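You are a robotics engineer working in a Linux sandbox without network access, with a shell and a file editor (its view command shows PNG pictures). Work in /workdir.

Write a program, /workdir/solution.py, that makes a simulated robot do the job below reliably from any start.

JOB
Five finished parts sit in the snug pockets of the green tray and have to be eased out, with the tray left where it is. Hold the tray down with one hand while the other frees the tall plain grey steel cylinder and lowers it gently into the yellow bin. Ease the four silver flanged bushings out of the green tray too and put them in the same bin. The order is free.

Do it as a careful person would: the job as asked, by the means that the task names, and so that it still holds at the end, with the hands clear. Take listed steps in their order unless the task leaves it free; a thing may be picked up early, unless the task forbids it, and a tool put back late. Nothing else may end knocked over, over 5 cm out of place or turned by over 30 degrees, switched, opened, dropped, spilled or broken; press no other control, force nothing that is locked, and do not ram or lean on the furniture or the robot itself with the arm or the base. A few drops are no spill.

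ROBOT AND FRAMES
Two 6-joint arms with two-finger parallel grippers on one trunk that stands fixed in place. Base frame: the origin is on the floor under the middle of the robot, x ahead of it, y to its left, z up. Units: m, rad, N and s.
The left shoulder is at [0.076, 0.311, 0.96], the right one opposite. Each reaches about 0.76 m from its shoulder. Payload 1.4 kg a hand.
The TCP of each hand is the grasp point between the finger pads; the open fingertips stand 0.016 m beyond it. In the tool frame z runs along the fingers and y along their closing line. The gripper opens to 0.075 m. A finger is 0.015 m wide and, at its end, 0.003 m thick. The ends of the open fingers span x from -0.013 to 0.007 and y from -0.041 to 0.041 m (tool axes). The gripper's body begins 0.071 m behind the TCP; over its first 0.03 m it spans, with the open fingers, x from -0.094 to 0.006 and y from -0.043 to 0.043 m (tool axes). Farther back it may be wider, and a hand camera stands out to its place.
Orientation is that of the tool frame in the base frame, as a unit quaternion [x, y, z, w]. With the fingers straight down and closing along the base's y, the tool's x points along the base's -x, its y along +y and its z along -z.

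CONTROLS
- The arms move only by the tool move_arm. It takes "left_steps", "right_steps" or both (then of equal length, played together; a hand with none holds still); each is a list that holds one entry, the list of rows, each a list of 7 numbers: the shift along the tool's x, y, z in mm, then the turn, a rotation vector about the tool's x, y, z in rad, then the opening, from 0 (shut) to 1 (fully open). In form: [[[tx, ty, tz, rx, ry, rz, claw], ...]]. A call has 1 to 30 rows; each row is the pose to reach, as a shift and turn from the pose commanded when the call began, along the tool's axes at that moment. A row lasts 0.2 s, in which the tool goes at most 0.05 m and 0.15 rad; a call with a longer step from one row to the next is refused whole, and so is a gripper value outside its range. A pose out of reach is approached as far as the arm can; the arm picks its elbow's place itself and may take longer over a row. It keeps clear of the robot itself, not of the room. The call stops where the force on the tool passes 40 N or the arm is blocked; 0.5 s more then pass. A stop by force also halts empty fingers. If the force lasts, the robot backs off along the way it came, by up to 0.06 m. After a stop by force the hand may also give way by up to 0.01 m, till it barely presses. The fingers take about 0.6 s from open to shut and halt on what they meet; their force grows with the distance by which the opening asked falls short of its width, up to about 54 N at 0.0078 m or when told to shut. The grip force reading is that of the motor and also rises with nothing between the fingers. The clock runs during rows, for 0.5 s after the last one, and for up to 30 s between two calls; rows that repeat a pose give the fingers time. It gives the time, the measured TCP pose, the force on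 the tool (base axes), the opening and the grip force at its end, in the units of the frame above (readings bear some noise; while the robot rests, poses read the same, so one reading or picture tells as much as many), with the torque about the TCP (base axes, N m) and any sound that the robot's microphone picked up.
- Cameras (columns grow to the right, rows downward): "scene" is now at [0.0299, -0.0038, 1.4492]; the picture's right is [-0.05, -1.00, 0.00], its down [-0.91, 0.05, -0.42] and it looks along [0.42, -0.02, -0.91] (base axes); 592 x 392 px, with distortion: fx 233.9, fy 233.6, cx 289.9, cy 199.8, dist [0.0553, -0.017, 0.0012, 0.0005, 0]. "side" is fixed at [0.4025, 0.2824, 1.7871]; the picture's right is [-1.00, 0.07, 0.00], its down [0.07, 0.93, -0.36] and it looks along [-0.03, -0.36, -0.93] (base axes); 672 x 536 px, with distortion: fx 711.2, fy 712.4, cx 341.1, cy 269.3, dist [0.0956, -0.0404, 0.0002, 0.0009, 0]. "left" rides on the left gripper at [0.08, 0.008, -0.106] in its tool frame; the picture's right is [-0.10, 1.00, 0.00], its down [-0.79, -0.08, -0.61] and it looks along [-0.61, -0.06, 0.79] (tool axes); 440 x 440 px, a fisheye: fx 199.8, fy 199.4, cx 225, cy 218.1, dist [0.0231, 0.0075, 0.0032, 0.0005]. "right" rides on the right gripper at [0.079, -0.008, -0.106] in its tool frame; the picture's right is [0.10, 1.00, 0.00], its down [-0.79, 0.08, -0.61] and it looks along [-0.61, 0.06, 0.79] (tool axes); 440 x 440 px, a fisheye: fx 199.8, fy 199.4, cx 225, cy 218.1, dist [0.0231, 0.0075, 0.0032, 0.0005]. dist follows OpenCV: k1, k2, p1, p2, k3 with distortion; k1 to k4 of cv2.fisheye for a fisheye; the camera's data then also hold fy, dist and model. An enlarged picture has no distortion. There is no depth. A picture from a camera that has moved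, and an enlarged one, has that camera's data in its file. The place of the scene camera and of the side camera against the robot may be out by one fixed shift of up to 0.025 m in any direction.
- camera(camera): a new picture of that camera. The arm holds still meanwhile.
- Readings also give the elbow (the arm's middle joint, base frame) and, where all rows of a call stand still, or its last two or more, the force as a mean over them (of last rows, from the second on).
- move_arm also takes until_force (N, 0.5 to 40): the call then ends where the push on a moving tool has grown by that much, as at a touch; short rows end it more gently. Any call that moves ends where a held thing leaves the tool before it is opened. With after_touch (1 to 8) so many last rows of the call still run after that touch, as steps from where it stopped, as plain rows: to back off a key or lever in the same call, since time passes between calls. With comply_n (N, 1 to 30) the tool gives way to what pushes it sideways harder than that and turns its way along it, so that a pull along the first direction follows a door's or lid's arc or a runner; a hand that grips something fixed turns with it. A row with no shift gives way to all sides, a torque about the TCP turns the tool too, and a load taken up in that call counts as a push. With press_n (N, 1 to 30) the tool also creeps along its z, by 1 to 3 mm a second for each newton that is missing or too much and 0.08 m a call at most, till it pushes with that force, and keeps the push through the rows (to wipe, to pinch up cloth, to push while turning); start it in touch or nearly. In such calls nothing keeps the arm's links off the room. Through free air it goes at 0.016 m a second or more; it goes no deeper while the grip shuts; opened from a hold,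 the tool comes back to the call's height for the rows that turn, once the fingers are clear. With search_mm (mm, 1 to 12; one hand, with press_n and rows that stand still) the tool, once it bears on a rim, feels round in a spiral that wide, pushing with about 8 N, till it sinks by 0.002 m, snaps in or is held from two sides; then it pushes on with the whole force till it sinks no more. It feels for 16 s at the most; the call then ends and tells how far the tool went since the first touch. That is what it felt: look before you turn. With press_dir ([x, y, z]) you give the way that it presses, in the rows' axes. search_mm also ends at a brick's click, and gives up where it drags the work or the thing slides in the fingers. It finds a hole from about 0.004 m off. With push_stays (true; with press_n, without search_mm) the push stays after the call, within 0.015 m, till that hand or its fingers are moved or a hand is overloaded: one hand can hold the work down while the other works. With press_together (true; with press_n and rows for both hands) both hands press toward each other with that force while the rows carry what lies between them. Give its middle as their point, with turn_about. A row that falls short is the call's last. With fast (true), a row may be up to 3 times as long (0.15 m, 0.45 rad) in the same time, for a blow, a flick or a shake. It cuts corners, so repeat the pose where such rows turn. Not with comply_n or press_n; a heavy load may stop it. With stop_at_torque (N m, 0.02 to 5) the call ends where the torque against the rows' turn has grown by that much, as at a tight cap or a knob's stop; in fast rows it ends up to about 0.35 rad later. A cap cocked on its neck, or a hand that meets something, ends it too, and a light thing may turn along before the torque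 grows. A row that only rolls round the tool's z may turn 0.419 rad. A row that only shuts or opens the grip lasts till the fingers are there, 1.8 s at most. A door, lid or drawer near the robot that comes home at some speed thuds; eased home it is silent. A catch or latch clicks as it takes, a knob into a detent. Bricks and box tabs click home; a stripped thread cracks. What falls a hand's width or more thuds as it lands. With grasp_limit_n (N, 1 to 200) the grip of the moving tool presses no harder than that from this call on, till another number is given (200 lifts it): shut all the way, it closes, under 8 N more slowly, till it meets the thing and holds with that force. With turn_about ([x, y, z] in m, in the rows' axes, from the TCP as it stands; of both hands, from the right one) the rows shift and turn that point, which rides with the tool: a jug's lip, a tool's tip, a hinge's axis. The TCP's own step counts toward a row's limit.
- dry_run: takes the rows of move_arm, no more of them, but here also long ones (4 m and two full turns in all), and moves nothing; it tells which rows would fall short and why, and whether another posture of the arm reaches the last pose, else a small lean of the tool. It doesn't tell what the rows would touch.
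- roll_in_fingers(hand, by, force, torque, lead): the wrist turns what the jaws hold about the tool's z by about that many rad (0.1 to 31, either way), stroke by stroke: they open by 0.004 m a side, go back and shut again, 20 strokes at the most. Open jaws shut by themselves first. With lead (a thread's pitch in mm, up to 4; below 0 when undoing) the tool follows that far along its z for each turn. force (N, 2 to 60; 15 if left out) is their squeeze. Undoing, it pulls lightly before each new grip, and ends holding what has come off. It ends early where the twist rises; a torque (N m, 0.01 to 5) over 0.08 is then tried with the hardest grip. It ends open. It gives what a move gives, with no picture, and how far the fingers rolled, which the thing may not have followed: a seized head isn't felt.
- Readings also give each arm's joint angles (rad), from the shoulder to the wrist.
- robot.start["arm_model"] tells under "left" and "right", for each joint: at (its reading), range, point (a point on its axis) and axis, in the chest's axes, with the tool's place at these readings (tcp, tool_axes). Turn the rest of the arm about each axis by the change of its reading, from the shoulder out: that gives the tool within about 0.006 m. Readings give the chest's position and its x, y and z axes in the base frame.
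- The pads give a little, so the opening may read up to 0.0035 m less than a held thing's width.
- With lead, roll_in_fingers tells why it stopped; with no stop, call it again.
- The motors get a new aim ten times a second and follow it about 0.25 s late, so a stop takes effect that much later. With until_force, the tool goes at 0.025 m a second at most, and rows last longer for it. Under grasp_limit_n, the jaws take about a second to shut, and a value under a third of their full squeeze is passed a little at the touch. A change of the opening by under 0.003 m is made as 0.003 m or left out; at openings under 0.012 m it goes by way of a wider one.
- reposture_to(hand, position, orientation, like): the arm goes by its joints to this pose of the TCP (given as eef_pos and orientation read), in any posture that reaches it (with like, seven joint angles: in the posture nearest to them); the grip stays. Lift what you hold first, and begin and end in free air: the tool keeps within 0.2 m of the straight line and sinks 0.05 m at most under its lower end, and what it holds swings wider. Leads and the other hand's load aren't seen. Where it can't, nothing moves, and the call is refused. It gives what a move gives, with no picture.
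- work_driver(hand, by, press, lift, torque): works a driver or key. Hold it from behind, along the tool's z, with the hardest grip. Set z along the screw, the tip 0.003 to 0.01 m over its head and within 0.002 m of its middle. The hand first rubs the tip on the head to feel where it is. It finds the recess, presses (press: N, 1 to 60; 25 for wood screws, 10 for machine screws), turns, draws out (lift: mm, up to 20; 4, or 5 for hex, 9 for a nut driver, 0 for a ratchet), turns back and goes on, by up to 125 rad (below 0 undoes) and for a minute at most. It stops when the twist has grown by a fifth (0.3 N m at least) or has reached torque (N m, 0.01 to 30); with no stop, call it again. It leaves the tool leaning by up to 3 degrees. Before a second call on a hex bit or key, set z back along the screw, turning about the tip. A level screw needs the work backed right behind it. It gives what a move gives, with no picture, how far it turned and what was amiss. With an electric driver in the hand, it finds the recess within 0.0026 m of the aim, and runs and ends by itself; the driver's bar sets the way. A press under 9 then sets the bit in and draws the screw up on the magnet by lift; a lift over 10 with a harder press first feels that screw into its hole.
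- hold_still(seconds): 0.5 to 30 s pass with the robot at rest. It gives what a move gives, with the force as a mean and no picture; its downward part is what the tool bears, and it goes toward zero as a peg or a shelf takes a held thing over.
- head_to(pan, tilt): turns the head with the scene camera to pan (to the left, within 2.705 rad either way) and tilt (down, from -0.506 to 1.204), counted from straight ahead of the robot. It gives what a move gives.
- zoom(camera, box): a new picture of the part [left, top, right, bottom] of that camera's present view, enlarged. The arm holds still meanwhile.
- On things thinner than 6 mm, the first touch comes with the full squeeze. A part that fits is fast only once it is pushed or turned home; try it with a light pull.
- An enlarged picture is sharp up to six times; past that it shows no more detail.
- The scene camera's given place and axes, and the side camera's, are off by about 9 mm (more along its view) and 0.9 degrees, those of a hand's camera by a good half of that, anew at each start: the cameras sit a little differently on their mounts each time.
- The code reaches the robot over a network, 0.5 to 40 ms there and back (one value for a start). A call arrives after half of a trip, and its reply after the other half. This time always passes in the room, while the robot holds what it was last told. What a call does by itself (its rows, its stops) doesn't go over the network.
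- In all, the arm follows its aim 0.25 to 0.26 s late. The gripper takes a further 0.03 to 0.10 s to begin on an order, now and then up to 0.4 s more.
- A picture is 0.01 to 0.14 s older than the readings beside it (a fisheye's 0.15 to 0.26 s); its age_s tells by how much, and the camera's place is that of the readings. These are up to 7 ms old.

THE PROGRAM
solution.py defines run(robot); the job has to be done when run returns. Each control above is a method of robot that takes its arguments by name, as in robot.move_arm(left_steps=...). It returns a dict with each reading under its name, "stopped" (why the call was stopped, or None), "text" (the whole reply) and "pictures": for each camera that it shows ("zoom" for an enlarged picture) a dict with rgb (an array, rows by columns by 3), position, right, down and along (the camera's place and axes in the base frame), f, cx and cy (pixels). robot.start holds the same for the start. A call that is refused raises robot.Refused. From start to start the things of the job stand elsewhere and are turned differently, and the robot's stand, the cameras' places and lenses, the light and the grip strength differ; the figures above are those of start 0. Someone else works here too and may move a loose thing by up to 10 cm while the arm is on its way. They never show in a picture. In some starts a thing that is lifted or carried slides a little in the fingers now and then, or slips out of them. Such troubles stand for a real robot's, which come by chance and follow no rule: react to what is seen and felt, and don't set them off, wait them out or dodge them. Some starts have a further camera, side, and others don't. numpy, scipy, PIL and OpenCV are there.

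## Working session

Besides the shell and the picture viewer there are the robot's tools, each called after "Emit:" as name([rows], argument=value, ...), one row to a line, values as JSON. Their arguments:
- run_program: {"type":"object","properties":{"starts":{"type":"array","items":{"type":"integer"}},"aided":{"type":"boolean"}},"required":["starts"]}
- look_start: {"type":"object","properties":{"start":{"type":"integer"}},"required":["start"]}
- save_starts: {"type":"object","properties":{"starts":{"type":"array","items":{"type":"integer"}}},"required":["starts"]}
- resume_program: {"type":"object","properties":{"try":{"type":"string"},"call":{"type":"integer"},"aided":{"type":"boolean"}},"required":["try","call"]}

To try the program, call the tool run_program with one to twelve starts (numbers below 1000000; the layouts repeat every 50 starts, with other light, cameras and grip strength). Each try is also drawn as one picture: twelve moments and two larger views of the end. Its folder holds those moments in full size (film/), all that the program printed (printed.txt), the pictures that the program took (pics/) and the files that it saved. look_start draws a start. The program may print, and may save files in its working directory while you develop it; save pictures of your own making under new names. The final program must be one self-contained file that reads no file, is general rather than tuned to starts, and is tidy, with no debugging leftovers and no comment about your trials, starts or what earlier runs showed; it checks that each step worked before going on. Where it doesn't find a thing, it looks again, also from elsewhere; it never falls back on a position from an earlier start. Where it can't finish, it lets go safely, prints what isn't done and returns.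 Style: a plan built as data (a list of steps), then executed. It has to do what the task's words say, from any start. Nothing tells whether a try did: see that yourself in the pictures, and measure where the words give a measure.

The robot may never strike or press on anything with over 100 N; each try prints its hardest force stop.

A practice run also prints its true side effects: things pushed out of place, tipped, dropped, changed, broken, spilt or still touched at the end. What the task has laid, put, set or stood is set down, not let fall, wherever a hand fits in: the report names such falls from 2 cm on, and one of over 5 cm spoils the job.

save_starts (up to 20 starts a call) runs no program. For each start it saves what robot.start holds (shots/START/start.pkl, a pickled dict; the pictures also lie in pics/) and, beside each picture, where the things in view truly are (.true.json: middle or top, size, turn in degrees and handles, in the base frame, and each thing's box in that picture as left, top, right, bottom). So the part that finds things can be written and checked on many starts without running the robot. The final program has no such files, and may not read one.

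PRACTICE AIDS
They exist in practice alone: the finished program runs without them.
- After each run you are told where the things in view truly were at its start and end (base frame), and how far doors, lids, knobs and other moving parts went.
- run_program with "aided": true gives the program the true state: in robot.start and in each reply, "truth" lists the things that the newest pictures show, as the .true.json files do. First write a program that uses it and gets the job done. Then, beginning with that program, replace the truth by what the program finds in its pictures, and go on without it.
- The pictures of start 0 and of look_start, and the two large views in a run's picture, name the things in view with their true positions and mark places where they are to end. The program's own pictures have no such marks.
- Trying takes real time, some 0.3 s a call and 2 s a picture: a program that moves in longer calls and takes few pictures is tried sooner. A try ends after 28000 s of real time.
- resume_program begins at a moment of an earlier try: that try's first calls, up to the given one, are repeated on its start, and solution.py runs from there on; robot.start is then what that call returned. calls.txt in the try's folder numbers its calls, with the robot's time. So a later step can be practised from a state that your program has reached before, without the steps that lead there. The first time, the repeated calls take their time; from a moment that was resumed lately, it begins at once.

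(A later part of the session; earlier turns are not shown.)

View /workdir/view/a.png

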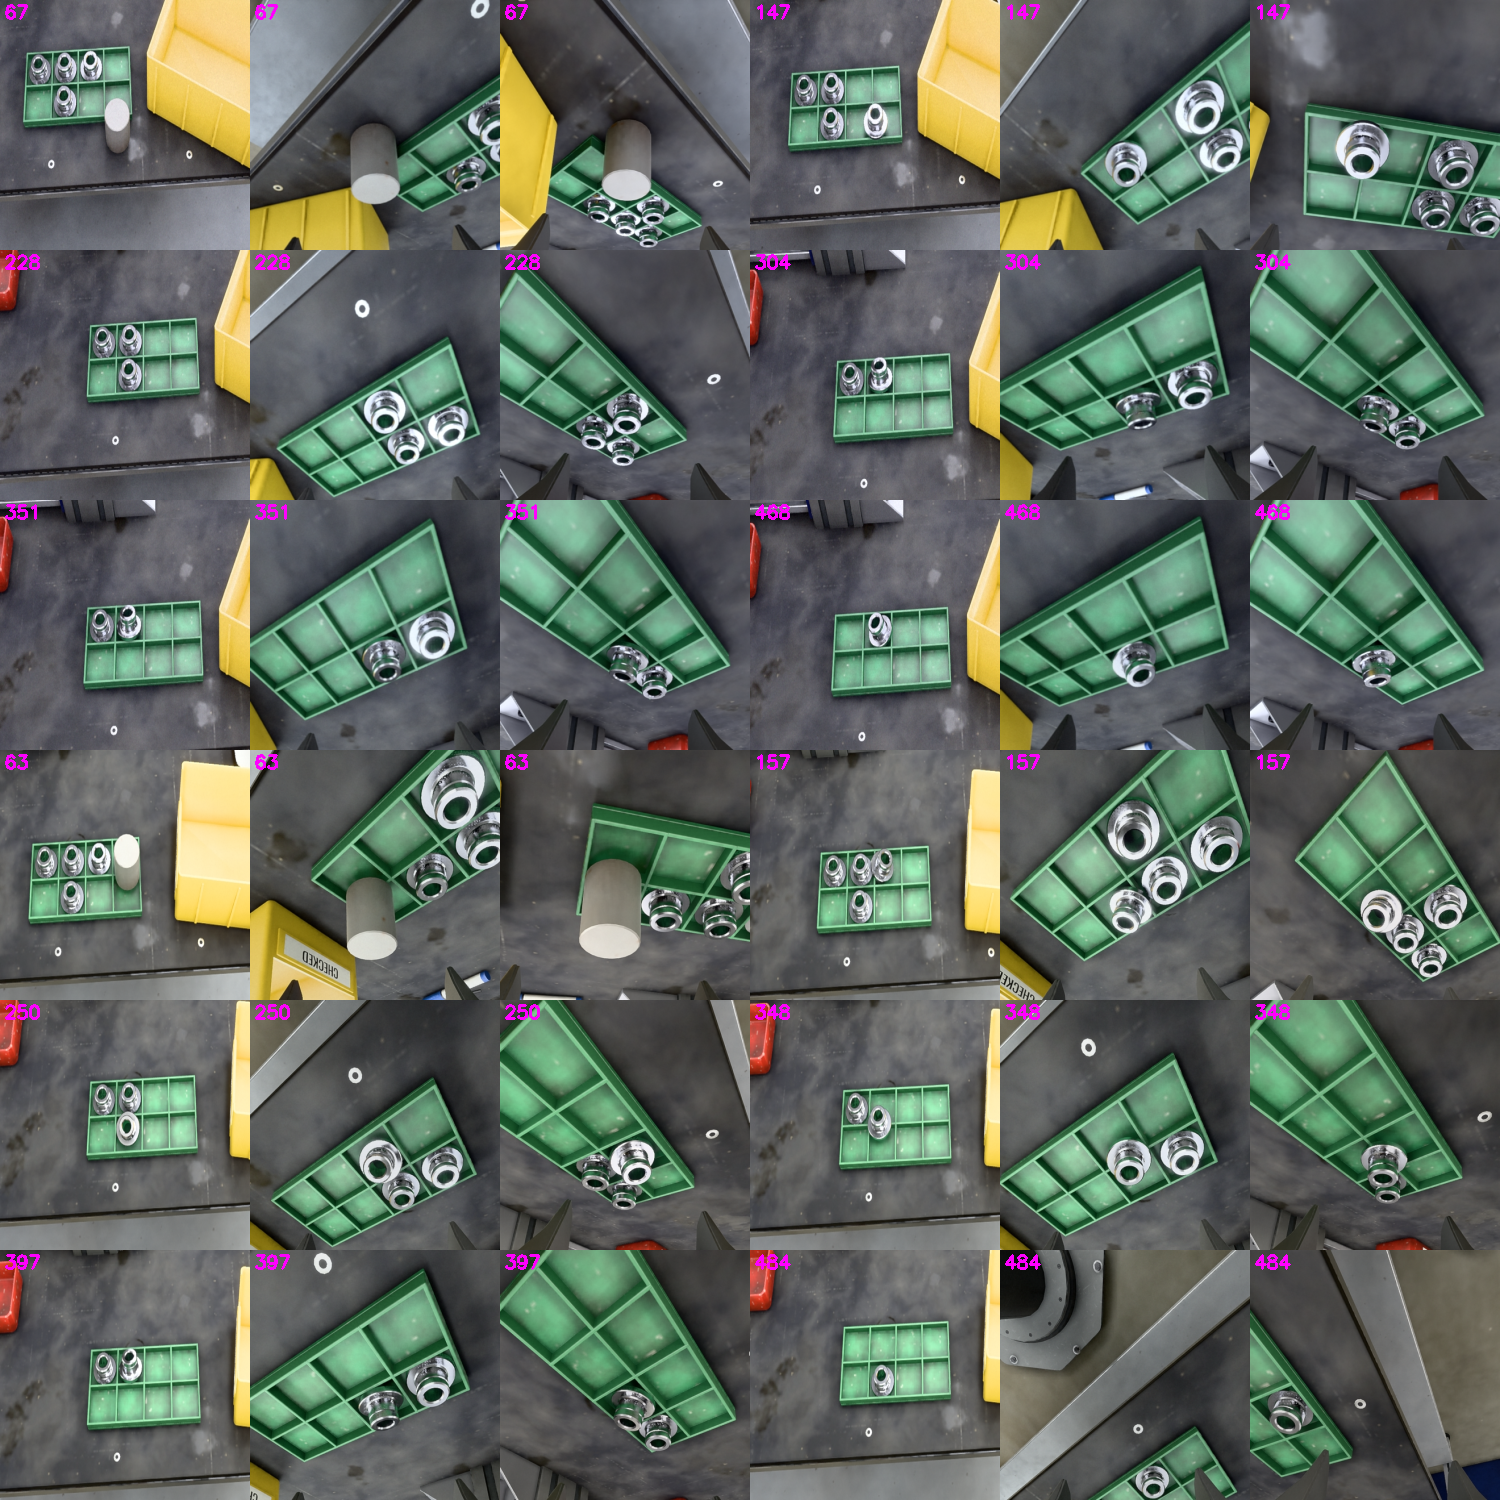

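```bash
cd /workdir/src && wc -l *.py && cat build.sh && cat p1_geom.py
```

```text
  1632 core.py
    74 debug.py
    10 drops.py
     9 ed.py
   223 p1_geom.py
   394 p2_vision.py
   113 p3_belief.py
   403 p4_plan.py
   499 p5_work.py
  3357 total
cd /workdir/src; cat p1_geom.py p2_vision.py p3_belief.py p4_plan.py p5_work.py > core.py
if [ "$1" = final ]; then cp core.py ../solution.py; else cat core.py debug.py $1 > ../solution.py; fi; python -m py_compile ../solution.py; rm -rf ../__pycache__
"""Eases the five parts out of the green tray and sets them down in the yellow bin.

One hand holds the tray down while the other lifts a part straight out of its pocket. A part
that no hand can take all the way is stood on the bench and taken on from there. The job is a
list of steps (see make_plan), which run() carries out.
"""
import contextlib
import functools
import itertools
import math
from collections import namedtuple
from dataclasses import dataclass

import cv2
import numpy as np
from numpy.linalg import inv, norm
from scipy.ndimage import gaussian_filter1d, maximum_filter1d
from scipy.optimize import least_squares
from scipy.sparse.csgraph import dijkstra
from scipy.spatial import ConvexHull
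from scipy.spatial.distance import cdist
from scipy.spatial.transform import Rotation

# ------------------------------------------------------------------ the things (m, N)

BENCH_HEIGHT = 0.715                        # nominal; refined from the pictures
TRAY = np.array([0.205, 0.104, 0.016])      # its frame: x lengthwise, origin on the bench
BIN = np.array([0.150, 0.235, 0.125])       # its frame: the low wall is at -y
PITCH, WALL, FLOOR = 0.0505, 0.003, 0.004
POCKETS = np.array([[(i - 1.5) * PITCH, (j - 0.5) * PITCH, FLOOR] for i in range(4) for j in range(2)])
BIN_RIM, BIN_FOOT, BIN_NOTCH = np.array([(75, 117.5, 125), (72.3, 115, 0), (63, -116.4, 69)]) / 1000   # a corner of each
BIN_WALLS = np.array([                      # opposite corners of the walls, the corner posts and the lip
    [(71, -117.5, 0), (75, 117.5, 125)], [(-75, -117.5, 0), (-71, 117.5, 125)],
    [(-75, 113, 0), (75, 117.5, 125)], [(-75, -117.5, 0), (75, -113, 68)],
    [(63, -117.5, 68), (75, -114, 125)], [(-75, -117.5, 68), (-63, -114, 125)],
    [(-71, 106, 119), (71, 113, 123)]]) / 1000

# A part as drums (radius, foot, top) about its axis, counted from its middle.
Kind = namedtuple("Kind", "name drums bore weight")
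CYLINDER = Kind("steel cylinder", ((0.0225, -0.03, 0.03),), 0.0, 7.3)
BUSHING = Kind("flanged bushing", ((0.022, -0.013, -0.008), (0.01375, -0.008, 0.013)), 0.0085, 1.0)

# How a part is handled as it stands or lies. radius, height: of the room it takes; width: where
# it is gripped; tips: height of the fingertips over its foot; lean: the most at set-down.
Form = namedtuple("Form", "radius height width opening tips lean lying")
UPRIGHT = {CYLINDER: Form(0.0225, 0.060, 0.045, 0.060, 0.030, 0.2, False),
           BUSHING: Form(0.022, 0.026, 0.0275, 0.037, 0.011, 0.72, False)}
LYING = {CYLINDER: Form(0.035, 0.045, 0.045, 0.060, 0.013, 0.2, True),
         BUSHING: Form(0.026, 0.042, 0.044, 0.060, 0.011, 0.72, True)}
FLANGE_UP = Form(0.022, 0.026, 0.044, 0.056, 0.013, 0.4, False)

# ------------------------------------------------------------------ geometry

UP = np.array([0.0, 0.0, 1.0])
DOWNWARD = np.diag([-1.0, 1.0, -1.0])


def unit(v):
    return v / np.maximum(norm(v, axis=-1, keepdims=True), 1e-12)


def vec(*columns):
    return np.stack(np.broadcast_arrays(*columns), -1).astype(float)


def lattice(*axes):
    return np.stack(np.meshgrid(*axes, indexing="ij"), -1).reshape(-1, len(axes))


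def turn(v):
    """Rotation matrices of rotation vectors."""
    v = np.array(v, float)
    return Rotation.from_rotvec(v.reshape(-1, 3)).as_matrix().reshape(v.shape + (3,))


def frame(p=(0, 0, 0), rotation=np.eye(3)):
    out = np.zeros(np.broadcast_shapes(np.shape(p)[:-1], np.shape(rotation)[:-2]) + (4, 4))
    out[..., :3, :3], out[..., :3, 3], out[..., 3, 3] = rotation, p, 1
    return out


def nudge(x):
    """The frame of a shift and a rotation vector."""
    return frame(x[:3], turn(x[3:]))


def offset(a, b):
    """Shift and rotation vector that lead from frame a to frame b, in the axes of a."""
    d = inv(a) @ b
    return np.r_[d[:3, 3], Rotation.from_matrix(d[:3, :3]).as_rotvec()]


def carry(pose, points):
    moved = np.asarray(points) @ np.swapaxes(pose[..., :3, :3], -1, -2)
    return moved + (pose[..., None, :3, 3] if pose.ndim > 2 else pose[:3, 3])


def raised(pose, height):
    return frame(vec(0, 0, height)) @ pose


def attitude(heading, tilt, roll=0.0):
    """Fingers down, then tilted so that they point toward the heading."""
    return turn(vec(0, 0, heading)) @ turn(vec(0, -tilt, 0)) @ DOWNWARD @ turn(vec(0, 0, roll))


Solid = namedtuple("Solid", "pose half rounding margin")


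def block(pose, low, high, margin=0.0, rounding=0.0):
    """An upright box between two corners; with rounding alone, a cylinder."""
    low, high = np.array(low, float), np.array(high, float)
    return Solid(pose @ frame((low + high) / 2), np.abs(high - low) / 2, rounding, margin)


def distance(solid, points):
    d = np.abs(carry(inv(solid.pose), points)) - solid.half
    x, y, z = d[..., 0], d[..., 1], d[..., 2]
    r = np.hypot(np.maximum(x, 0), np.maximum(y, 0)) + np.minimum(np.maximum(x, y), 0) - solid.rounding
    return np.hypot(np.maximum(r, 0), np.maximum(z, 0)) + np.minimum(np.maximum(r, z), 0) - solid.margin


# ------------------------------------------------------------------ the arms

SIDE = {"left": 1, "right": -1}
OTHER = {"left": "right", "right": "left"}
UPPER_ARM, FOREARM, BEND, WRIST = 0.264, 0.2522, 0.2402, 0.074
WRIST_TO_TCP = np.array([0.044, 0.0, 0.1663])
JOINT_LOW = np.array([-1.7, -0.9, BEND + 0.33, -1.46, -1.3, -1.95])
JOINT_HIGH = np.array([1.7, 1.95, 2.9, 1.46, 1.3, 1.95])
STIFFNESS = np.array([80.0, 80, 80, 10, 10, 10])                   # N m / rad
STICTION = np.array([0.004, 0.011, 0.007, 0.004, 0.004, 0.005])    # rad
LOAD_FRICTION = np.array([0.0, 0.12, 0.06, 0.0, 0.0, 0.0])         # as a share of the load
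MOST_LEAD, RESTING_LEAD = 0.086, 0.068                             # m by which a command may lead the tool
FULL_OPENING = 0.075
FINGERTIP = np.array([0.004, 0.0, 0.016])
PINCH = np.array([-0.001, 0.0, 0.007])

# Balls that cover a finger (y counted from its pad) and the rest of the hand: x, y, z, radius in mm.
FINGER_BALLS = np.array([
    (4, 1, 13, 3), (-6, 1, 9, 3), (2, 2, 2, 5), (-13, 2, 0, 4), (0, 3, -12, 7), (-21, 3, -12, 7),
    (-2, 6, -28, 10), (-21, 5, -28, 10), (-42, 5, -33, 9), (-5, 10, -52, 15), (-30, 10, -52, 15),
    (-55, 10, -52, 15), (-80, 10, -52, 15)]) / 1000
HAND_BALLS = np.array(
    [(x, y, -72, 16) for x in (-8, -44, -80) for y in (-30, 30)]
    + [(-44, 0, z, 32) for z in (-100, -135, -170)]
    + [(-82, 0, -88, 18), (10, 2, -113, 11), (35, 4, -113, 11), (58, 6, -113, 11), (80, 8, -114, 15)]) / 1000


def arm_base(hand):
    return np.array([0.06, 0.3 * SIDE[hand], 0.96])


def chain(hand, q):
    """Tool pose, joint pivots and joint axes for the joint angles q."""
    out, across = vec(np.cos(q[..., 0]), np.sin(q[..., 0]), 0), vec(-np.sin(q[..., 0]), np.cos(q[..., 0]), 0)
    shoulder, elbow, pitch, swing, roll = (q[..., i, None] for i in range(1, 6))

    def toward(angle):
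        return out * np.sin(angle) + UP * np.cos(angle)

    last = shoulder + elbow + pitch
    links = [0 * out, 0.02 * out, UPPER_ARM * toward(shoulder), FOREARM * toward(shoulder + elbow - BEND),
             WRIST * toward(last), 0 * out]
    pivots = arm_base(hand) + np.cumsum(np.stack(links, -2), -2)
    hinge = toward(last - np.pi / 2)
    z = toward(last) * np.cos(swing) + across * np.sin(swing)
    x = np.cross(hinge, z) * np.sin(roll) - hinge * np.cos(roll)
    axes = np.stack([x, np.cross(z, x), z], -1)
    pose = frame(pivots[..., 5, :] + axes @ WRIST_TO_TCP, axes)
    return pose, pivots, np.stack([UP + 0 * out, across, across, across, hinge, z], -2)


def angles(hand, pose):
    """Joint angles for a tool pose; the elbow comes out straight where it is out of reach."""
    x, y, z = (pose[..., :3, i] for i in range(3))
    wrist = pose[..., :3, 3] - pose[..., :3, :3] @ WRIST_TO_TCP - arm_base(hand)
    pan = np.arctan2(wrist[..., 1], wrist[..., 0])
    out, across = vec(np.cos(pan), np.sin(pan), 0), vec(-np.sin(pan), np.cos(pan), 0)
    swing = np.arcsin(np.clip((z * across).sum(-1), -1, 1))
    lean = np.arctan2((z * out).sum(-1), -z[..., 2])
    r = (wrist * out).sum(-1) - WRIST * np.sin(lean) - 0.02
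    h = wrist[..., 2] + WRIST * np.cos(lean)
    bend = np.arccos(np.clip((r * r + h * h - UPPER_ARM ** 2 - FOREARM ** 2) / (2 * UPPER_ARM * FOREARM), -1, 1))
    shoulder = np.arctan2(r, h) - np.arctan2(FOREARM * np.sin(bend), UPPER_ARM + FOREARM * np.cos(bend))
    hinge = out * np.cos(lean)[..., None] + UP * np.sin(lean)[..., None]
    roll = np.arctan2((y * hinge).sum(-1), -(x * hinge).sum(-1))
    return vec(pan, shoulder, bend + BEND, np.pi - shoulder - bend - BEND - lean, swing, roll)


def in_range(q):
    return ((q > JOINT_LOW) & (q < JOINT_HIGH)).all(-1)


def compliance(hand, q):
    """How far each joint, and how far the fingers, give way to a weight of 1 N at the fingers."""
    pose, pivots, axes = chain(hand, q)
    sweeps = np.cross(axes, carry(pose, [PINCH]) - pivots)
    give = -sweeps[..., 2] / STIFFNESS
    return give, norm((sweeps * give[..., None]).sum(-2), axis=-1)


def resting_aim(hand, q, load):
    """The command that keeps the joints at q under a load; at arm's length, their friction bears some of it."""
    give, lead = compliance(hand, q)
    return q - give * min(load, RESTING_LEAD / lead)


def balls(hand, q, gap):
    """Centres and radii of balls that cover the arm, for each row of joint angles."""
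    pose, pivots, axes = chain(hand, q)
    finger = FINGER_BALLS + [0, gap / 2, 0, 0]
    tool = np.vstack([finger, finger * [1, -1, 1, 1], HAND_BALLS * [1, SIDE[hand], 1, 1]])
    shoulder, elbow, pitch, wrist = (pivots[:, i] for i in range(1, 5))
    links = [(wrist + axes[:, 4] * 0.062, 0.045), (pitch + axes[:, 4] * 0.04, 0.05)]
    links += [(pitch + (elbow - pitch) * t, 0.05) for t in (0, 0.25, 0.5, 0.75, 1)]
    hump = np.cross(unit(pitch - elbow), axes[:, 1])
    links += [(pitch + (elbow - pitch + 0.06 * hump) * t, 0.05) for t in (0.45, 0.75)]
    links += [(shoulder + (elbow - shoulder) * t, 0.055) for t in (0.35, 0.7)]
    centres = np.concatenate([carry(pose, tool[:, :3]), np.stack([c for c, _ in links], 1)], 1)
    return centres, np.r_[tool[:, 3], [r for _, r in links]]
```

```bash
cd /workdir/src && cat p2_vision.py
```

```text
# ------------------------------------------------------------------ seeing

Sighting = namedtuple("Sighting", "pose cover matched share")


def ramp(value, low, high):
    return np.clip((value - low) / (high - low), 0, 1)


def sample(image, pixels):
    flat = np.float32(pixels).reshape(len(pixels), -1, 2)
    values = cv2.remap(image, flat[..., 0], flat[..., 1], cv2.INTER_LINEAR, borderMode=cv2.BORDER_REPLICATE)
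    return values.reshape(pixels.shape[:-1] + image.shape[2:])


def along_lines(lines, step):
    """Evenly spread points on line segments, and the direction at each."""
    points, directions = [], []
    for a, b in np.array(lines, float):
        count = max(1, round(norm(b - a) / step))
        points += [a + (b - a) * (i + 0.5) / count for i in range(count)]
        directions += [unit(b - a)] * count
    return np.array(points), np.array(directions)


class Picture:
    """A picture with its lens. Its methods take points in the camera's frame."""

    def __init__(self, camera, data):
        self.camera, self.data = camera, data
        self.rgb = np.float32(data["rgb"])
        axes = Rotation.from_matrix(np.array([data["right"], data["down"], data["along"]]).T)
        self.pose = frame(data["position"], axes.as_matrix())
        self.joints = self.mount = self.gap = None
        self.screens = np.zeros((0, 3)), np.zeros(0)

    def shade(self):
        return np.log(self.rgb + 12)

    def brightness(self):
        return np.log(self.rgb @ np.float32([0.3, 0.5, 0.2]) + 15)

    def glitter(self):
        return cv2.morphologyEx(cv2.GaussianBlur(self.brightness, (0, 0), 1.0), cv2.MORPH_GRADIENT, np.ones((5, 5)))

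    def green(self):
        r, g, b = cv2.split(cv2.GaussianBlur(self.rgb, (0, 0), 1.0))
        return ramp((g - np.maximum(r, b)) / (g + 20), 0.04, 0.1)

    def yellow(self):
        r, g, b = cv2.split(cv2.GaussianBlur(self.rgb, (0, 0), 1.0))
        return ramp((np.minimum(r, g) - b) / (np.maximum(r, g) + 20), 0.19, 0.27)

    def features(self):
        """The direction of edges, as a vector of twice their angle, and where tray or bin show."""
        dx, dy = (cv2.Sobel(cv2.GaussianBlur(self.shade, (0, 0), 0.7), -1, *order) / 8 for order in ((1, 0), (0, 1)))
        edges = vec((dx * dx - dy * dy).sum(2), 2 * (dx * dy).sum(2)) / ((dx * dx + dy * dy).sum(2, keepdims=True) + 0.004)
        return np.float32(np.dstack([cv2.GaussianBlur(edges, (0, 0), 0.7), np.maximum(self.green, self.yellow)]))

    def pixels(self, points):
        x, y, z = points[..., 0], points[..., 1], points[..., 2]
        if self.data.get("model") == "fisheye":
            r = np.maximum(np.hypot(x, y), 1e-9)
            angle = np.arctan2(r, z)
            scale = angle * np.polyval([*self.data["dist"][::-1], 1], angle * angle) / r
            x, y = x * scale, y * scale
        else:
            x, y = x / np.maximum(z, 1e-3), y / np.maximum(z, 1e-3)
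            if self.data.get("model") == "radial":
                k1, k2, p1, p2, k3 = self.data["dist"]
                r2 = np.minimum(x * x + y * y, 3)
                scale = 1 + r2 * (k1 + r2 * (k2 + r2 * k3))
                x, y = (x * scale + 2 * p1 * x * y + p2 * (r2 + 2 * x * x),
                        y * scale + p1 * (r2 + 2 * y * y) + 2 * p2 * x * y)
        return vec(self.data["f"] * x + self.data["cx"], self.data.get("fy", self.data["f"]) * y + self.data["cy"])

    def shows(self, points):
        """Whether points are in the picture and not behind the robot or a part."""
        pixels, rays = self.pixels(points), unit(points)
        centres, radii = self.screens
        behind = (rays @ centres.T > np.sqrt((centres ** 2).sum(1) - radii ** 2)).any(-1)
        inside = ((pixels > 3) & (pixels < np.array(self.rgb.shape[1::-1]) - 4)).all(-1)
        return inside & (rays[..., 2] > 0.42) & ~behind

    def crossings(self, pose, points, directions):
        """Pixels of points on a thing's edges, and the direction across each edge."""
        pixels = self.pixels(carry(pose, points))
        along = unit(self.pixels(carry(pose, points + 1e-3 * directions)) - pixels)
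        return pixels, along[..., ::-1] * [1, -1]


Edges = namedtuple("Edges", "picture points targets normals weights shown")


def fit_edges(pose, find_edges, spans, leeway, blur=0.4):
    """Moves a pose until its edges lie on those that find_edges(pose, span) finds, in ever narrower spans."""
    def misses(x):
        return np.concatenate([((e.picture.pixels(carry(pose @ nudge(x), e.points)) - e.targets) * e.normals).sum(1)
                               for e in edges])

    def penalties(x):
        miss = misses(x) / max(blur, span * 0.15)
        return np.r_[0.4 * weights * np.sign(miss) * np.sqrt(np.log1p(miss * miss)), x / leeway]

    x = np.zeros(6)
    for span in spans:
        edges = find_edges(pose @ nudge(x), span)
        weights = np.concatenate([e.weights for e in edges])
        fit = least_squares(penalties, x, x_scale=[0.001] * 3 + [0.01] * 3, max_nfev=20)
        x = fit.x
    matched = ((weights > 0.3) & (np.abs(misses(x)) < 2.25 * blur)).sum()
    visible = sum(e.shown.sum() for e in edges)
    cover = inv(fit.jac[:-6].T @ fit.jac[:-6] + 25 * np.eye(6)) + np.diag(np.square([0.0003] * 3 + [0.002] * 3))
    return Sighting(pose @ nudge(x), cover, matched, matched / max(visible, 1))


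TRAY_RIDGES = along_lines(
    [[(i * PITCH, j * PITCH + d, TRAY[2]) for d in (-0.021, 0.021)] for i in range(-2, 3) for j in (-0.5, 0.5)]
    + [[((i + 0.5) * PITCH + d, j * PITCH, TRAY[2]) for d in (-0.021, 0.021)] for i in range(-2, 2) for j in (-1, 0, 1)],
    0.0047)
RIM, FOOT = ([corner * (x, y, 1) for x, y in ((1, -1), (1, 1), (-1, 1), (-1, -1))] for corner in (BIN_RIM, BIN_FOOT))
NOTCH = [(-BIN_NOTCH[0], *RIM[0][1:]), BIN_NOTCH * (-1, 1, 1), BIN_NOTCH, (BIN_NOTCH[0], *RIM[0][1:])]
BIN_FACES = ConvexHull(RIM + FOOT).equations
BIN_EDGES = along_lines([*itertools.pairwise(RIM + NOTCH), *itertools.pairwise(FOOT + FOOT[:1]),
                         *(np.stack([RIM, FOOT], 1) * (0.988, 0.992, 1))], 0.007)


def tray_edges(picture, pose, span):
    """The bright tops of the tray's walls, sought within span mm of where the pose has them."""
    points, directions = TRAY_RIDGES
    pixels, normals = picture.crossings(pose, points, directions)
    per_mm = np.abs(((picture.pixels(carry(pose, points + 1e-3 * directions[:, [1, 0, 2]])) - pixels) * normals).sum(1))
    per_mm = per_mm[:, None]
    steps = np.linspace(-1, 1, 41) * np.maximum(span * per_mm, 1.5)

    def read(image, shift=0.0):
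        return sample(image, pixels[:, None] + (steps + shift)[..., None] * normals[:, None])

    top = (read(picture.brightness, 0.75 * per_mm) + read(picture.brightness, -0.75 * per_mm)) / 2
    flanks = [np.maximum(top - read(picture.brightness, side * np.maximum(1.5 * per_mm + 1.3, 2)), 0) for side in (1, -1)]
    response = np.sqrt(flanks[0] * flanks[1]) * read(picture.green)
    return strongest(picture, pose, points, pixels, normals, steps, (response - 0.04) / 0.12, sample(picture.yellow, pixels) < 0.5)


def hits_tray(_eye, through):
    return (np.abs(through[:, :2]) < TRAY[:2] / 2 + 0.001).all(1)


def hits_bin(eye, through):
    """Whether sight lines, given in the bin's frame, meet its walls or its floor."""
    rays = through - eye
    slopes = rays @ BIN_FACES[:, :3].T
    t = -(eye @ BIN_FACES[:, :3].T + BIN_FACES[:, 3]) / slopes
    enter, leave = np.where(slopes < 0, t, 0).max(1), np.where(slopes > 0, t, np.inf).min(1)

    def open_at(t):
        x, y, z = (eye + t[:, None] * rays).T
        return (t <= 0) | (z > BIN[2] - 1e-6) | ((y < 0) & (np.abs(x) < BIN_NOTCH[0]) & (z > BIN_NOTCH[2]))

    return (enter < leave) & ~(open_at(enter) & open_at(leave))


def bin_outline(pose):
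    """Points and directions of the edges that bound the bin in a view, and a step of 1 mm outward at each."""
    points, directions = BIN_EDGES
    eye = inv(pose)[:3, 3]
    aside = 0.001 * unit(np.cross(points - eye, directions))
    outward = 1.0 * hits_bin(eye, points - 2 * aside) - hits_bin(eye, points + 2 * aside)
    rim = np.flatnonzero(outward) if outward.any() else [0]
    return points[rim], directions[rim], aside[rim] * outward[rim, None]


def bin_missing(picture, pose):
    """Whether the colours on both sides of its outline show that the bin is not at this pose."""
    points, _, aside = bin_outline(pose)
    probes = np.vstack([points - 15 * aside, points + 15 * aside])
    shown = picture.shows(carry(pose, probes))
    wrong = (sample(picture.yellow, picture.pixels(carry(pose, probes))) > 0.5) != hits_bin(inv(pose)[:3, 3], probes)
    return (wrong & shown).sum() > 12 + 0.25 * shown.sum()


def bin_edges(picture, pose, span):
    """The outline of the yellow bin, sought within span mm of where the pose has it."""
    points, directions, aside = bin_outline(pose)
    pixels, normals = picture.crossings(pose, points, directions)
    per_mm = ((picture.pixels(carry(pose, points + aside)) - pixels) * normals).sum(1)[:, None]
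    normals = normals * np.sign(per_mm)
    steps = np.linspace(-1, 1, 61) * np.maximum(span * np.abs(per_mm), 2)

    def read(image, shift):
        return sample(image, pixels[:, None] + (steps + shift)[..., None] * normals[:, None])

    contrast = norm(read(picture.rgb, -0.8) - read(picture.rgb, 0.8), axis=-1)
    response = contrast * (read(picture.yellow, -2.5) - read(picture.yellow, 3.5))
    return strongest(picture, pose, points, pixels, normals, steps, (response - 5) / 25)


def strongest(picture, pose, points, pixels, normals, steps, response, uncovered=True):
    best, rows, shown = response.argmax(1), np.arange(len(points)), picture.shows(carry(pose, points)) & uncovered
    weights = response[rows, best].clip(0, 1) * (best % (steps.shape[1] - 1) > 0) * shown
    return [Edges(picture, points, pixels + normals * steps[rows, best, None], normals, weights, shown)]


Look = namedtuple("Look", "extent level colour hits edges spans blur")
LOOKS = {"tray": Look(0.15, 0.012, "green", hits_tray, tray_edges, (12, 8, 5, 3, 2), 0.45),
         "bin": Look(0.23, 0.06, "yellow", hits_bin, bin_edges, (30, 18, 10, 6, 4), 0.7)}


def guesses(picture, name, pose, reach, turns, count):
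    """Poses within reach of this one, shifted and turned on the bench, whose silhouette has the thing's colour."""
    look, cell = LOOKS[name], 0.004
    half = int(look.extent / cell)
    own, wide = (np.arange(-n, n + 1) * cell for n in (half, half + int(reach / cell)))
    ground = carry(pose, lattice(wide, wide, [look.level])).reshape(len(wide), -1, 3)
    evidence = np.float32((2 * sample(getattr(picture, look.colour), picture.pixels(ground)) - 0.7) * picture.shows(ground))
    scores = []
    for angle in turns:
        inside = look.hits(inv(pose)[:3, 3] @ turn(UP * angle), lattice(own, own, [look.level]) @ turn(UP * angle))
        outside = cell * cv2.distanceTransform(np.uint8(~inside).reshape(len(own), -1), cv2.DIST_L2, 5)
        template = np.interp(outside, [0, 0.014, 0.025, 0.035], [1, -1, -1, 0])
        scores.append(cv2.matchTemplate(evidence, np.float32(template), cv2.TM_CCORR))
    scores, found = np.ravel(scores), []
    places = lattice(turns, wide[half:-half], wide[half:-half])
    for _ in range(count):
        angle, x, y = place = places[scores.argmax()]
        scores[norm((places - place) * [0.06, 1, 1], axis=1) < 0.018] = -np.inf
        found.append(pose @ frame([x, y, 0], turn(UP * angle)))
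    return found


def sight(picture, name, poses, least=45, share=0.6):
    """The best fit of the tray or the bin that starts from one of these poses, or None."""
    look, leeway = LOOKS[name], np.array([0.03, 0.03, 0.015, 0.05, 0.05, 0.2])
    fits = [fit_edges(pose, functools.partial(look.edges, picture), look.spans, leeway, look.blur) for pose in poses]
    best = max(fits, key=lambda fit: fit.matched * fit.share)
    pinned = np.linalg.eigvalsh(inv(best.cover)[:2, :2])[0] > 0.002 ** -2
    return best if pinned and best.matched >= least and best.share >= share else None


def disc(radius):
    points = lattice(*[np.linspace(-radius, radius, 13)] * 2, [0])
    return points[norm(points, axis=1) <= radius]


def bare(picture, patches):
    """Which of these patches of the bench show nothing but bench, tray or bin."""
    brightness, green, yellow = (sample(image, picture.pixels(patches)) for image in (picture.brightness, picture.green, picture.yellow))
    unknown = green + yellow < 0.3
    odd = unknown & (np.abs(brightness - np.median(brightness[unknown])) > 0.55)
    return (odd | ~picture.shows(patches)).mean(1) < 0.04


def pocket_contents(views):
    """The pocket of the cylinder and those of the bushings, from (picture, tray pose) pairs."""
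    def average(image, points, hidden_by=None):
        values = []
        for picture, pose in views:
            seen = carry(pose, points)
            clear = picture.shows(seen)
            if hidden_by is not None:
                axis = carry(pose, hidden_by + vec(0, 0, np.linspace(0.015, tall.height, 5)))
                clear &= norm(np.cross(unit(seen)[:, None], axis), axis=-1).min(1) > tall.radius
            values += list(sample(getattr(picture, image), picture.pixels(seen))[clear])
        return np.mean(values) if len(values) > 20 else 1.0

    tall = UPRIGHT[CYLINDER]
    column = np.vstack([disc(0.014) + UP * z for z in (0.01, 0.025, tall.height)])
    cylinder = min(POCKETS, key=lambda p: average("green", p + column) + average("glitter", p + column))
    return cylinder, [p for p in POCKETS if average("green", p + disc(0.017) + UP * 0.008, cylinder) < 0.5]


@functools.cache
def part_edges(kind):
    """Points and directions of a part's edges, then of its skin, and their weights as seen from each elevation over x."""
    def ring(radius, z):
        around = np.linspace(0, 2 * np.pi, int(8 + radius / 0.001))
        return [*itertools.pairwise(vec(radius * np.cos(around), radius * np.sin(around), z))] if radius else []

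    (widest, foot, _), top = kind.drums[0], kind.drums[-1][2]
    lines, skin = ring(widest, foot) + ring(kind.bore, foot) + ring(kind.bore, top), ring(widest - 0.004, foot)[::3]
    for radius, low, high in kind.drums:
        lines += ring(radius, high) + [[(0, y, low), (0, y, high)] for y in (-radius, radius)]
        skin += ring(radius - 0.003, high)[::3] + [[(radius, 0, low), (radius, 0, high)]]
    points, directions = along_lines(lines + skin, 0.004)
    on_edge = np.arange(len(points)) < len(along_lines(lines, 0.004)[0])
    elevation = np.radians(np.arange(-90, 91, 5))[:, None, None]
    rays = points + vec(np.cos(elevation), 0, np.sin(elevation)) * np.arange(0.001, 0.04, 0.001)[:, None, None]
    seen = ~np.any([(norm(rays[..., :2], axis=-1) < radius - 2e-4) & (np.abs(rays[..., 2] - (low + high) / 2) < (high - low) / 2 - 1e-5)
                    for radius, low, high in kind.drums], axis=(0, 2))
    weights = vec(seen & on_edge, seen & on_edge, seen & ~on_edge)
    return points, directions, weights / weights.sum(1, keepdims=True)


def part_template(picture, kind, middles, axes):
    """Pixels of a part at each of these poses, and the features that speak for it there."""
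    points, directions, weights = part_edges(kind)
    toward_eye = unit(-middles)
    aside = unit(np.cross(axes, toward_eye))
    pixels, normals = picture.crossings(frame(middles, np.stack([np.cross(aside, axes), aside, axes], -1)), points, directions)
    elevation = np.degrees(np.arcsin((axes * toward_eye).sum(1).clip(-1, 1)))
    x, y = normals[..., 0], normals[..., 1]
    return pixels, vec(x * x - y * y, 2 * x * y, -0.4) * weights[np.round(elevation / 5 + 18).astype(int)]


def likeness(views, kind, middles, axes):
    """How well a part at each of these poses fits the (picture, camera pose) pairs."""
    total = 0
    for picture, camera in views:
        pixels, wanted = part_template(picture, kind, carry(inv(camera), middles), axes @ camera[:3, :3])
        total = total + (sample(picture.features, pixels) * wanted).sum((1, 2))
    return total / len(views)


def part_guesses(view, kind, middles, count):
    """The likeliest of these middles in a view from afar, each with the likeliest axis."""
    picture, camera = view
    z, around = np.linspace(1, -1, 160), 2.39996 * np.arange(160)
    axes = vec(np.sqrt(1 - z * z) * np.cos(around), np.sqrt(1 - z * z) * np.sin(around), z)[:80 * len(kind.drums)]
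    centre = carry(inv(camera), middles.mean(0))
    pixels, wanted = part_template(picture, kind, centre, axes @ camera[:3, :3])
    steps = np.round(pixels - picture.pixels(centre)).astype(int)
    reach, places, scores = np.abs(steps).max(), picture.pixels(carry(inv(camera), middles)), []
    features = np.pad(picture.features, [(reach, reach), (reach, reach), (0, 0)])
    for (columns, rows), values in zip(np.swapaxes(steps, 1, 2) + reach, wanted):
        template = np.zeros((2 * reach + 1, 2 * reach + 1, 3), np.float32)
        np.add.at(template, (rows, columns), values)
        scores.append(sample(cv2.dilate(cv2.matchTemplate(features, template, cv2.TM_CCORR), np.ones((3, 3))), places))
    best, scores, found = np.argmax(scores, 0), np.max(scores, 0), []
    for _ in range(count):
        found.append((middles[scores.argmax()], axes[best[scores.argmax()]]))
        scores[norm(middles - found[-1][0], axis=1) < 0.012] = -np.inf
    return found


def refine_part(views, kind, middle, axis, shift, sway):
    """The best fit near a pose, as (likeness, middle, axis); the rows of shift and sway set the first steps."""
    dice = np.random.default_rng(0)
    middles, axes = np.array([middle]), np.array([axis])
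    for scale in np.geomspace(1, 0.04, 12):
        parents = dice.integers(len(middles), size=400)
        middles = np.vstack([middles, middles[parents] + scale * dice.normal(size=(400, len(shift))) @ shift])
        axes = np.vstack([axes, unit(axes[parents] + scale * sway * dice.normal(size=(400, 3)))])
        scores = likeness(views, kind, middles, axes)
        keep = np.argsort(-scores)[:20]
        middles, axes = middles[keep], axes[keep]
    return scores.max(), middles[0], axes[0]


def finger_edges(hand, gap):
    """Edges of the fingers that the hand's own camera sees, in the tool's frame."""
    finger = [[(7, 2.45, 15), (7, 7.4, -12.5)], [(7, 7.4, -12.5), (7, 21.45, -46)], [(-8.1, 0.1, 12), (-17.9, 0.1, 0)],
              [(-17.9, 0.1, 0), (-40.1, 1.6, -25)]] + [[(6, 0.2, 16), (6, 1.4, 16)]] * 3
    rack = [[(7, -30, -64), (7, -14, -64)], [(7, -35, -66), (7, -35, -72)]]
    return along_lines(np.vstack([(np.array(lines) / 1000 + [0, gap / 2, 0]) * [1, side, 1]
                                  for side, lines in ((SIDE[hand], finger + rack), (-SIDE[hand], finger))]), 0.003)


def camera_mount(pictures, nominal):
    """Where a hand's camera truly sits in the tool's frame, from its pictures of the open fingers."""
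    points, directions = finger_edges(pictures[0].camera, pictures[0].gap)
    points, directions = carry(inv(nominal), points), directions @ nominal[:3, :3]

    def contrast(picture, pose, steps):
        pixels, normals = picture.crossings(pose, points, directions)
        sides = [sum(sample(picture.shade, (pixels + k * normals[:, ::-1] * [1, -1])[:, None]
                            + (steps + side)[:, None] * normals[:, None]) for k in (-1.5, 0, 1.5)) for side in (-0.8, 0.8)]
        step = norm(sides[0] - sides[1], axis=-1) / 3
        return pixels, normals, step / (step + 0.25)

    def find_edges(pose, span):
        steps, found = np.linspace(-0.6, 0.6, 41) * span, []
        for picture in pictures:
            pixels, normals, response = contrast(picture, pose, steps)
            found += strongest(picture, pose, points, pixels, normals, np.tile(steps, (len(points), 1)), response)
        return found

    shifts, score = lattice(range(-14, 15), range(-14, 15), range(-30, 31, 2)) / 1000, 0
    steps = np.arange(-70, 70.1, 0.5)
    for picture in pictures:
        pixels, normals, response = (a[::2] for a in contrast(picture, frame(), steps))
        response = gaussian_filter1d(maximum_filter1d(response, 5), 2)
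        across = ((picture.pixels(points[::2] + shifts[:, None]) - pixels) * normals).sum(-1)
        score = score + response[np.arange(len(pixels)), np.searchsorted(steps[:-1], across - 0.25)].mean(1)
    fits = [fit_edges(frame(shifts[score.argmax()] + UP * depth), find_edges, (6.5, 4, 2.5), np.array([1] * 3 + [0.015] * 3))
            for depth in (0, -0.003, 0.003)]
    return nominal @ inv(max(fits, key=lambda fit: fit.matched).pose)
```

```bash
cd /workdir/src && cat p3_belief.py
```

```text
# ------------------------------------------------------------------ what the robot believes

@dataclass(eq=False)
class Part:
    kind: Kind
    on: str               # "tray", "bin", "bench", or the hand that holds it
    middle: np.ndarray    # in the frame of that, like the axis
    axis: np.ndarray
    seated: bool = True   # it has not left its pocket
    lost: bool = False    # it is not known to be where it last was

    def footing(self):
        """The form in which it rests, and the frame under it."""
        rise = self.axis[2]
        if abs(rise) > 0.64:
            form, up = FLANGE_UP if rise < 0 and self.kind is BUSHING else UPRIGHT[self.kind], self.axis * np.sign(rise)
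            return form, frame(self.middle - up * form.height / 2, turn(unit(np.cross(UP, up)) * np.arccos(min(up[2], 1))))
        radius, low, high = self.kind.drums[0]
        up = unit(UP - rise * self.axis)
        axes = np.stack([self.axis, np.cross(up, self.axis), up], -1)
        return LYING[self.kind], frame(self.middle + self.axis * (low + high) / 2 - up * radius, axes)


class Belief:
    """One Kalman filter over the places of tray, bin and bench and the errors of arms and head."""

    ARM = [0.015] * 3 + [0.03] * 3 + [0.003] * 3      # joint offsets and a shift
    SPREAD = {"left": ARM, "right": ARM, "scene": [0.018] * 3 + [0.015] * 3,
              "tray": [0.3, 0.3, 1.0], "bin": [0.3, 0.3, 1.0], "bench": [0.005]}

    def __init__(self):
        ends = np.cumsum([len(s) for s in self.SPREAD.values()])
        self.slot = {name: slice(end - len(s), end) for (name, s), end in zip(self.SPREAD.items(), ends)}
        self.state = np.zeros(ends[-1])
        self.moved = set()
        self.cover = np.diag(np.concatenate(list(self.SPREAD.values())) ** 2)

    def of(self, name, state=None):
        return (self.state if state is None else state)[self.slot[name]]

    def thing(self, name, state=None):
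        x, y, yaw = (0, 0, 0) if name == "bench" else self.of(name, state)
        return frame([x, y, BENCH_HEIGHT + self.of("bench", state)[0]], turn([0, 0, yaw]))

    def tool(self, hand, q, state=None):
        error = self.of(hand, state)
        return frame(error[6:]) @ chain(hand, q + error[:6])[0]

    def joints(self, hand, pose):
        error = self.of(hand)
        return angles(hand, frame(-error[6:]) @ pose) - error[:6]

    def balls(self, hand, q, gap):
        error = self.of(hand)
        centres, radii = balls(hand, np.atleast_2d(q) + error[:6], gap)
        return centres + error[6:], radii

    def camera(self, picture, state=None):
        if picture.camera == "scene":
            return picture.pose @ nudge(self.of("scene", state))
        return self.tool(picture.camera, picture.joints, state) @ picture.mount

    def doubt(self, name, spread):
        self.cover[self.slot[name], self.slot[name]] += np.diag(np.square(spread))

    def put(self, name, pose):
        """Forgets where a thing was and starts afresh from this pose."""
        self.of(name)[:] = pose[0, 3], pose[1, 3], np.arctan2(pose[1, 0], pose[0, 0])
        self.doubt(name, self.SPREAD[name])

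    def learn(self, picture, name, sighting, gate=np.inf):
        """Takes in a thing's pose in a camera's frame, unless it is more surprising than the gate."""
        def miss(state):
            return offset(sighting.pose, inv(self.camera(picture, state)) @ self.thing(name, state))

        state = self.state
        for _ in range(2):
            here = miss(state)
            slope = np.array([miss(state + step) - here for step in np.eye(len(state)) * 1e-5]).T / 1e-5
            news = slope @ (state - self.state) - here
            weight = inv(slope @ self.cover @ slope.T + sighting.cover)
            gain = self.cover @ slope.T @ weight
            state = self.state + gain @ news
        if news @ weight @ news > gate:
            return False
        cover = self.cover - gain @ slope @ self.cover
        self.state, self.cover = state, (cover + cover.T) / 2
        return True

    def learn_moved(self, picture, name, sighting):
        """Takes in a sighting of a thing at a new place, provided that it stands on the bench there."""
        state, cover = self.state.copy(), self.cover.copy()
        self.put(name, self.camera(picture) @ sighting.pose)
        if self.learn(picture, name, sighting, gate=40):
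            self.moved.add(name)
            return True
        self.state, self.cover = state, cover
        return False


@dataclass
class Arm:
    joints: np.ndarray = None    # as read
    gap: float = FULL_OPENING    # as read
    aim: np.ndarray = None       # the pose last commanded
    opening: float = FULL_OPENING
    mount: np.ndarray = None     # the camera in the tool's frame
    load: float = 0.0            # downward force on the fingers; below zero while they press
    part: Part = None
    grip: "Stance" = None        # in which it took that part
    stance: "Stance" = None      # where it last came down, till it has risen again
```

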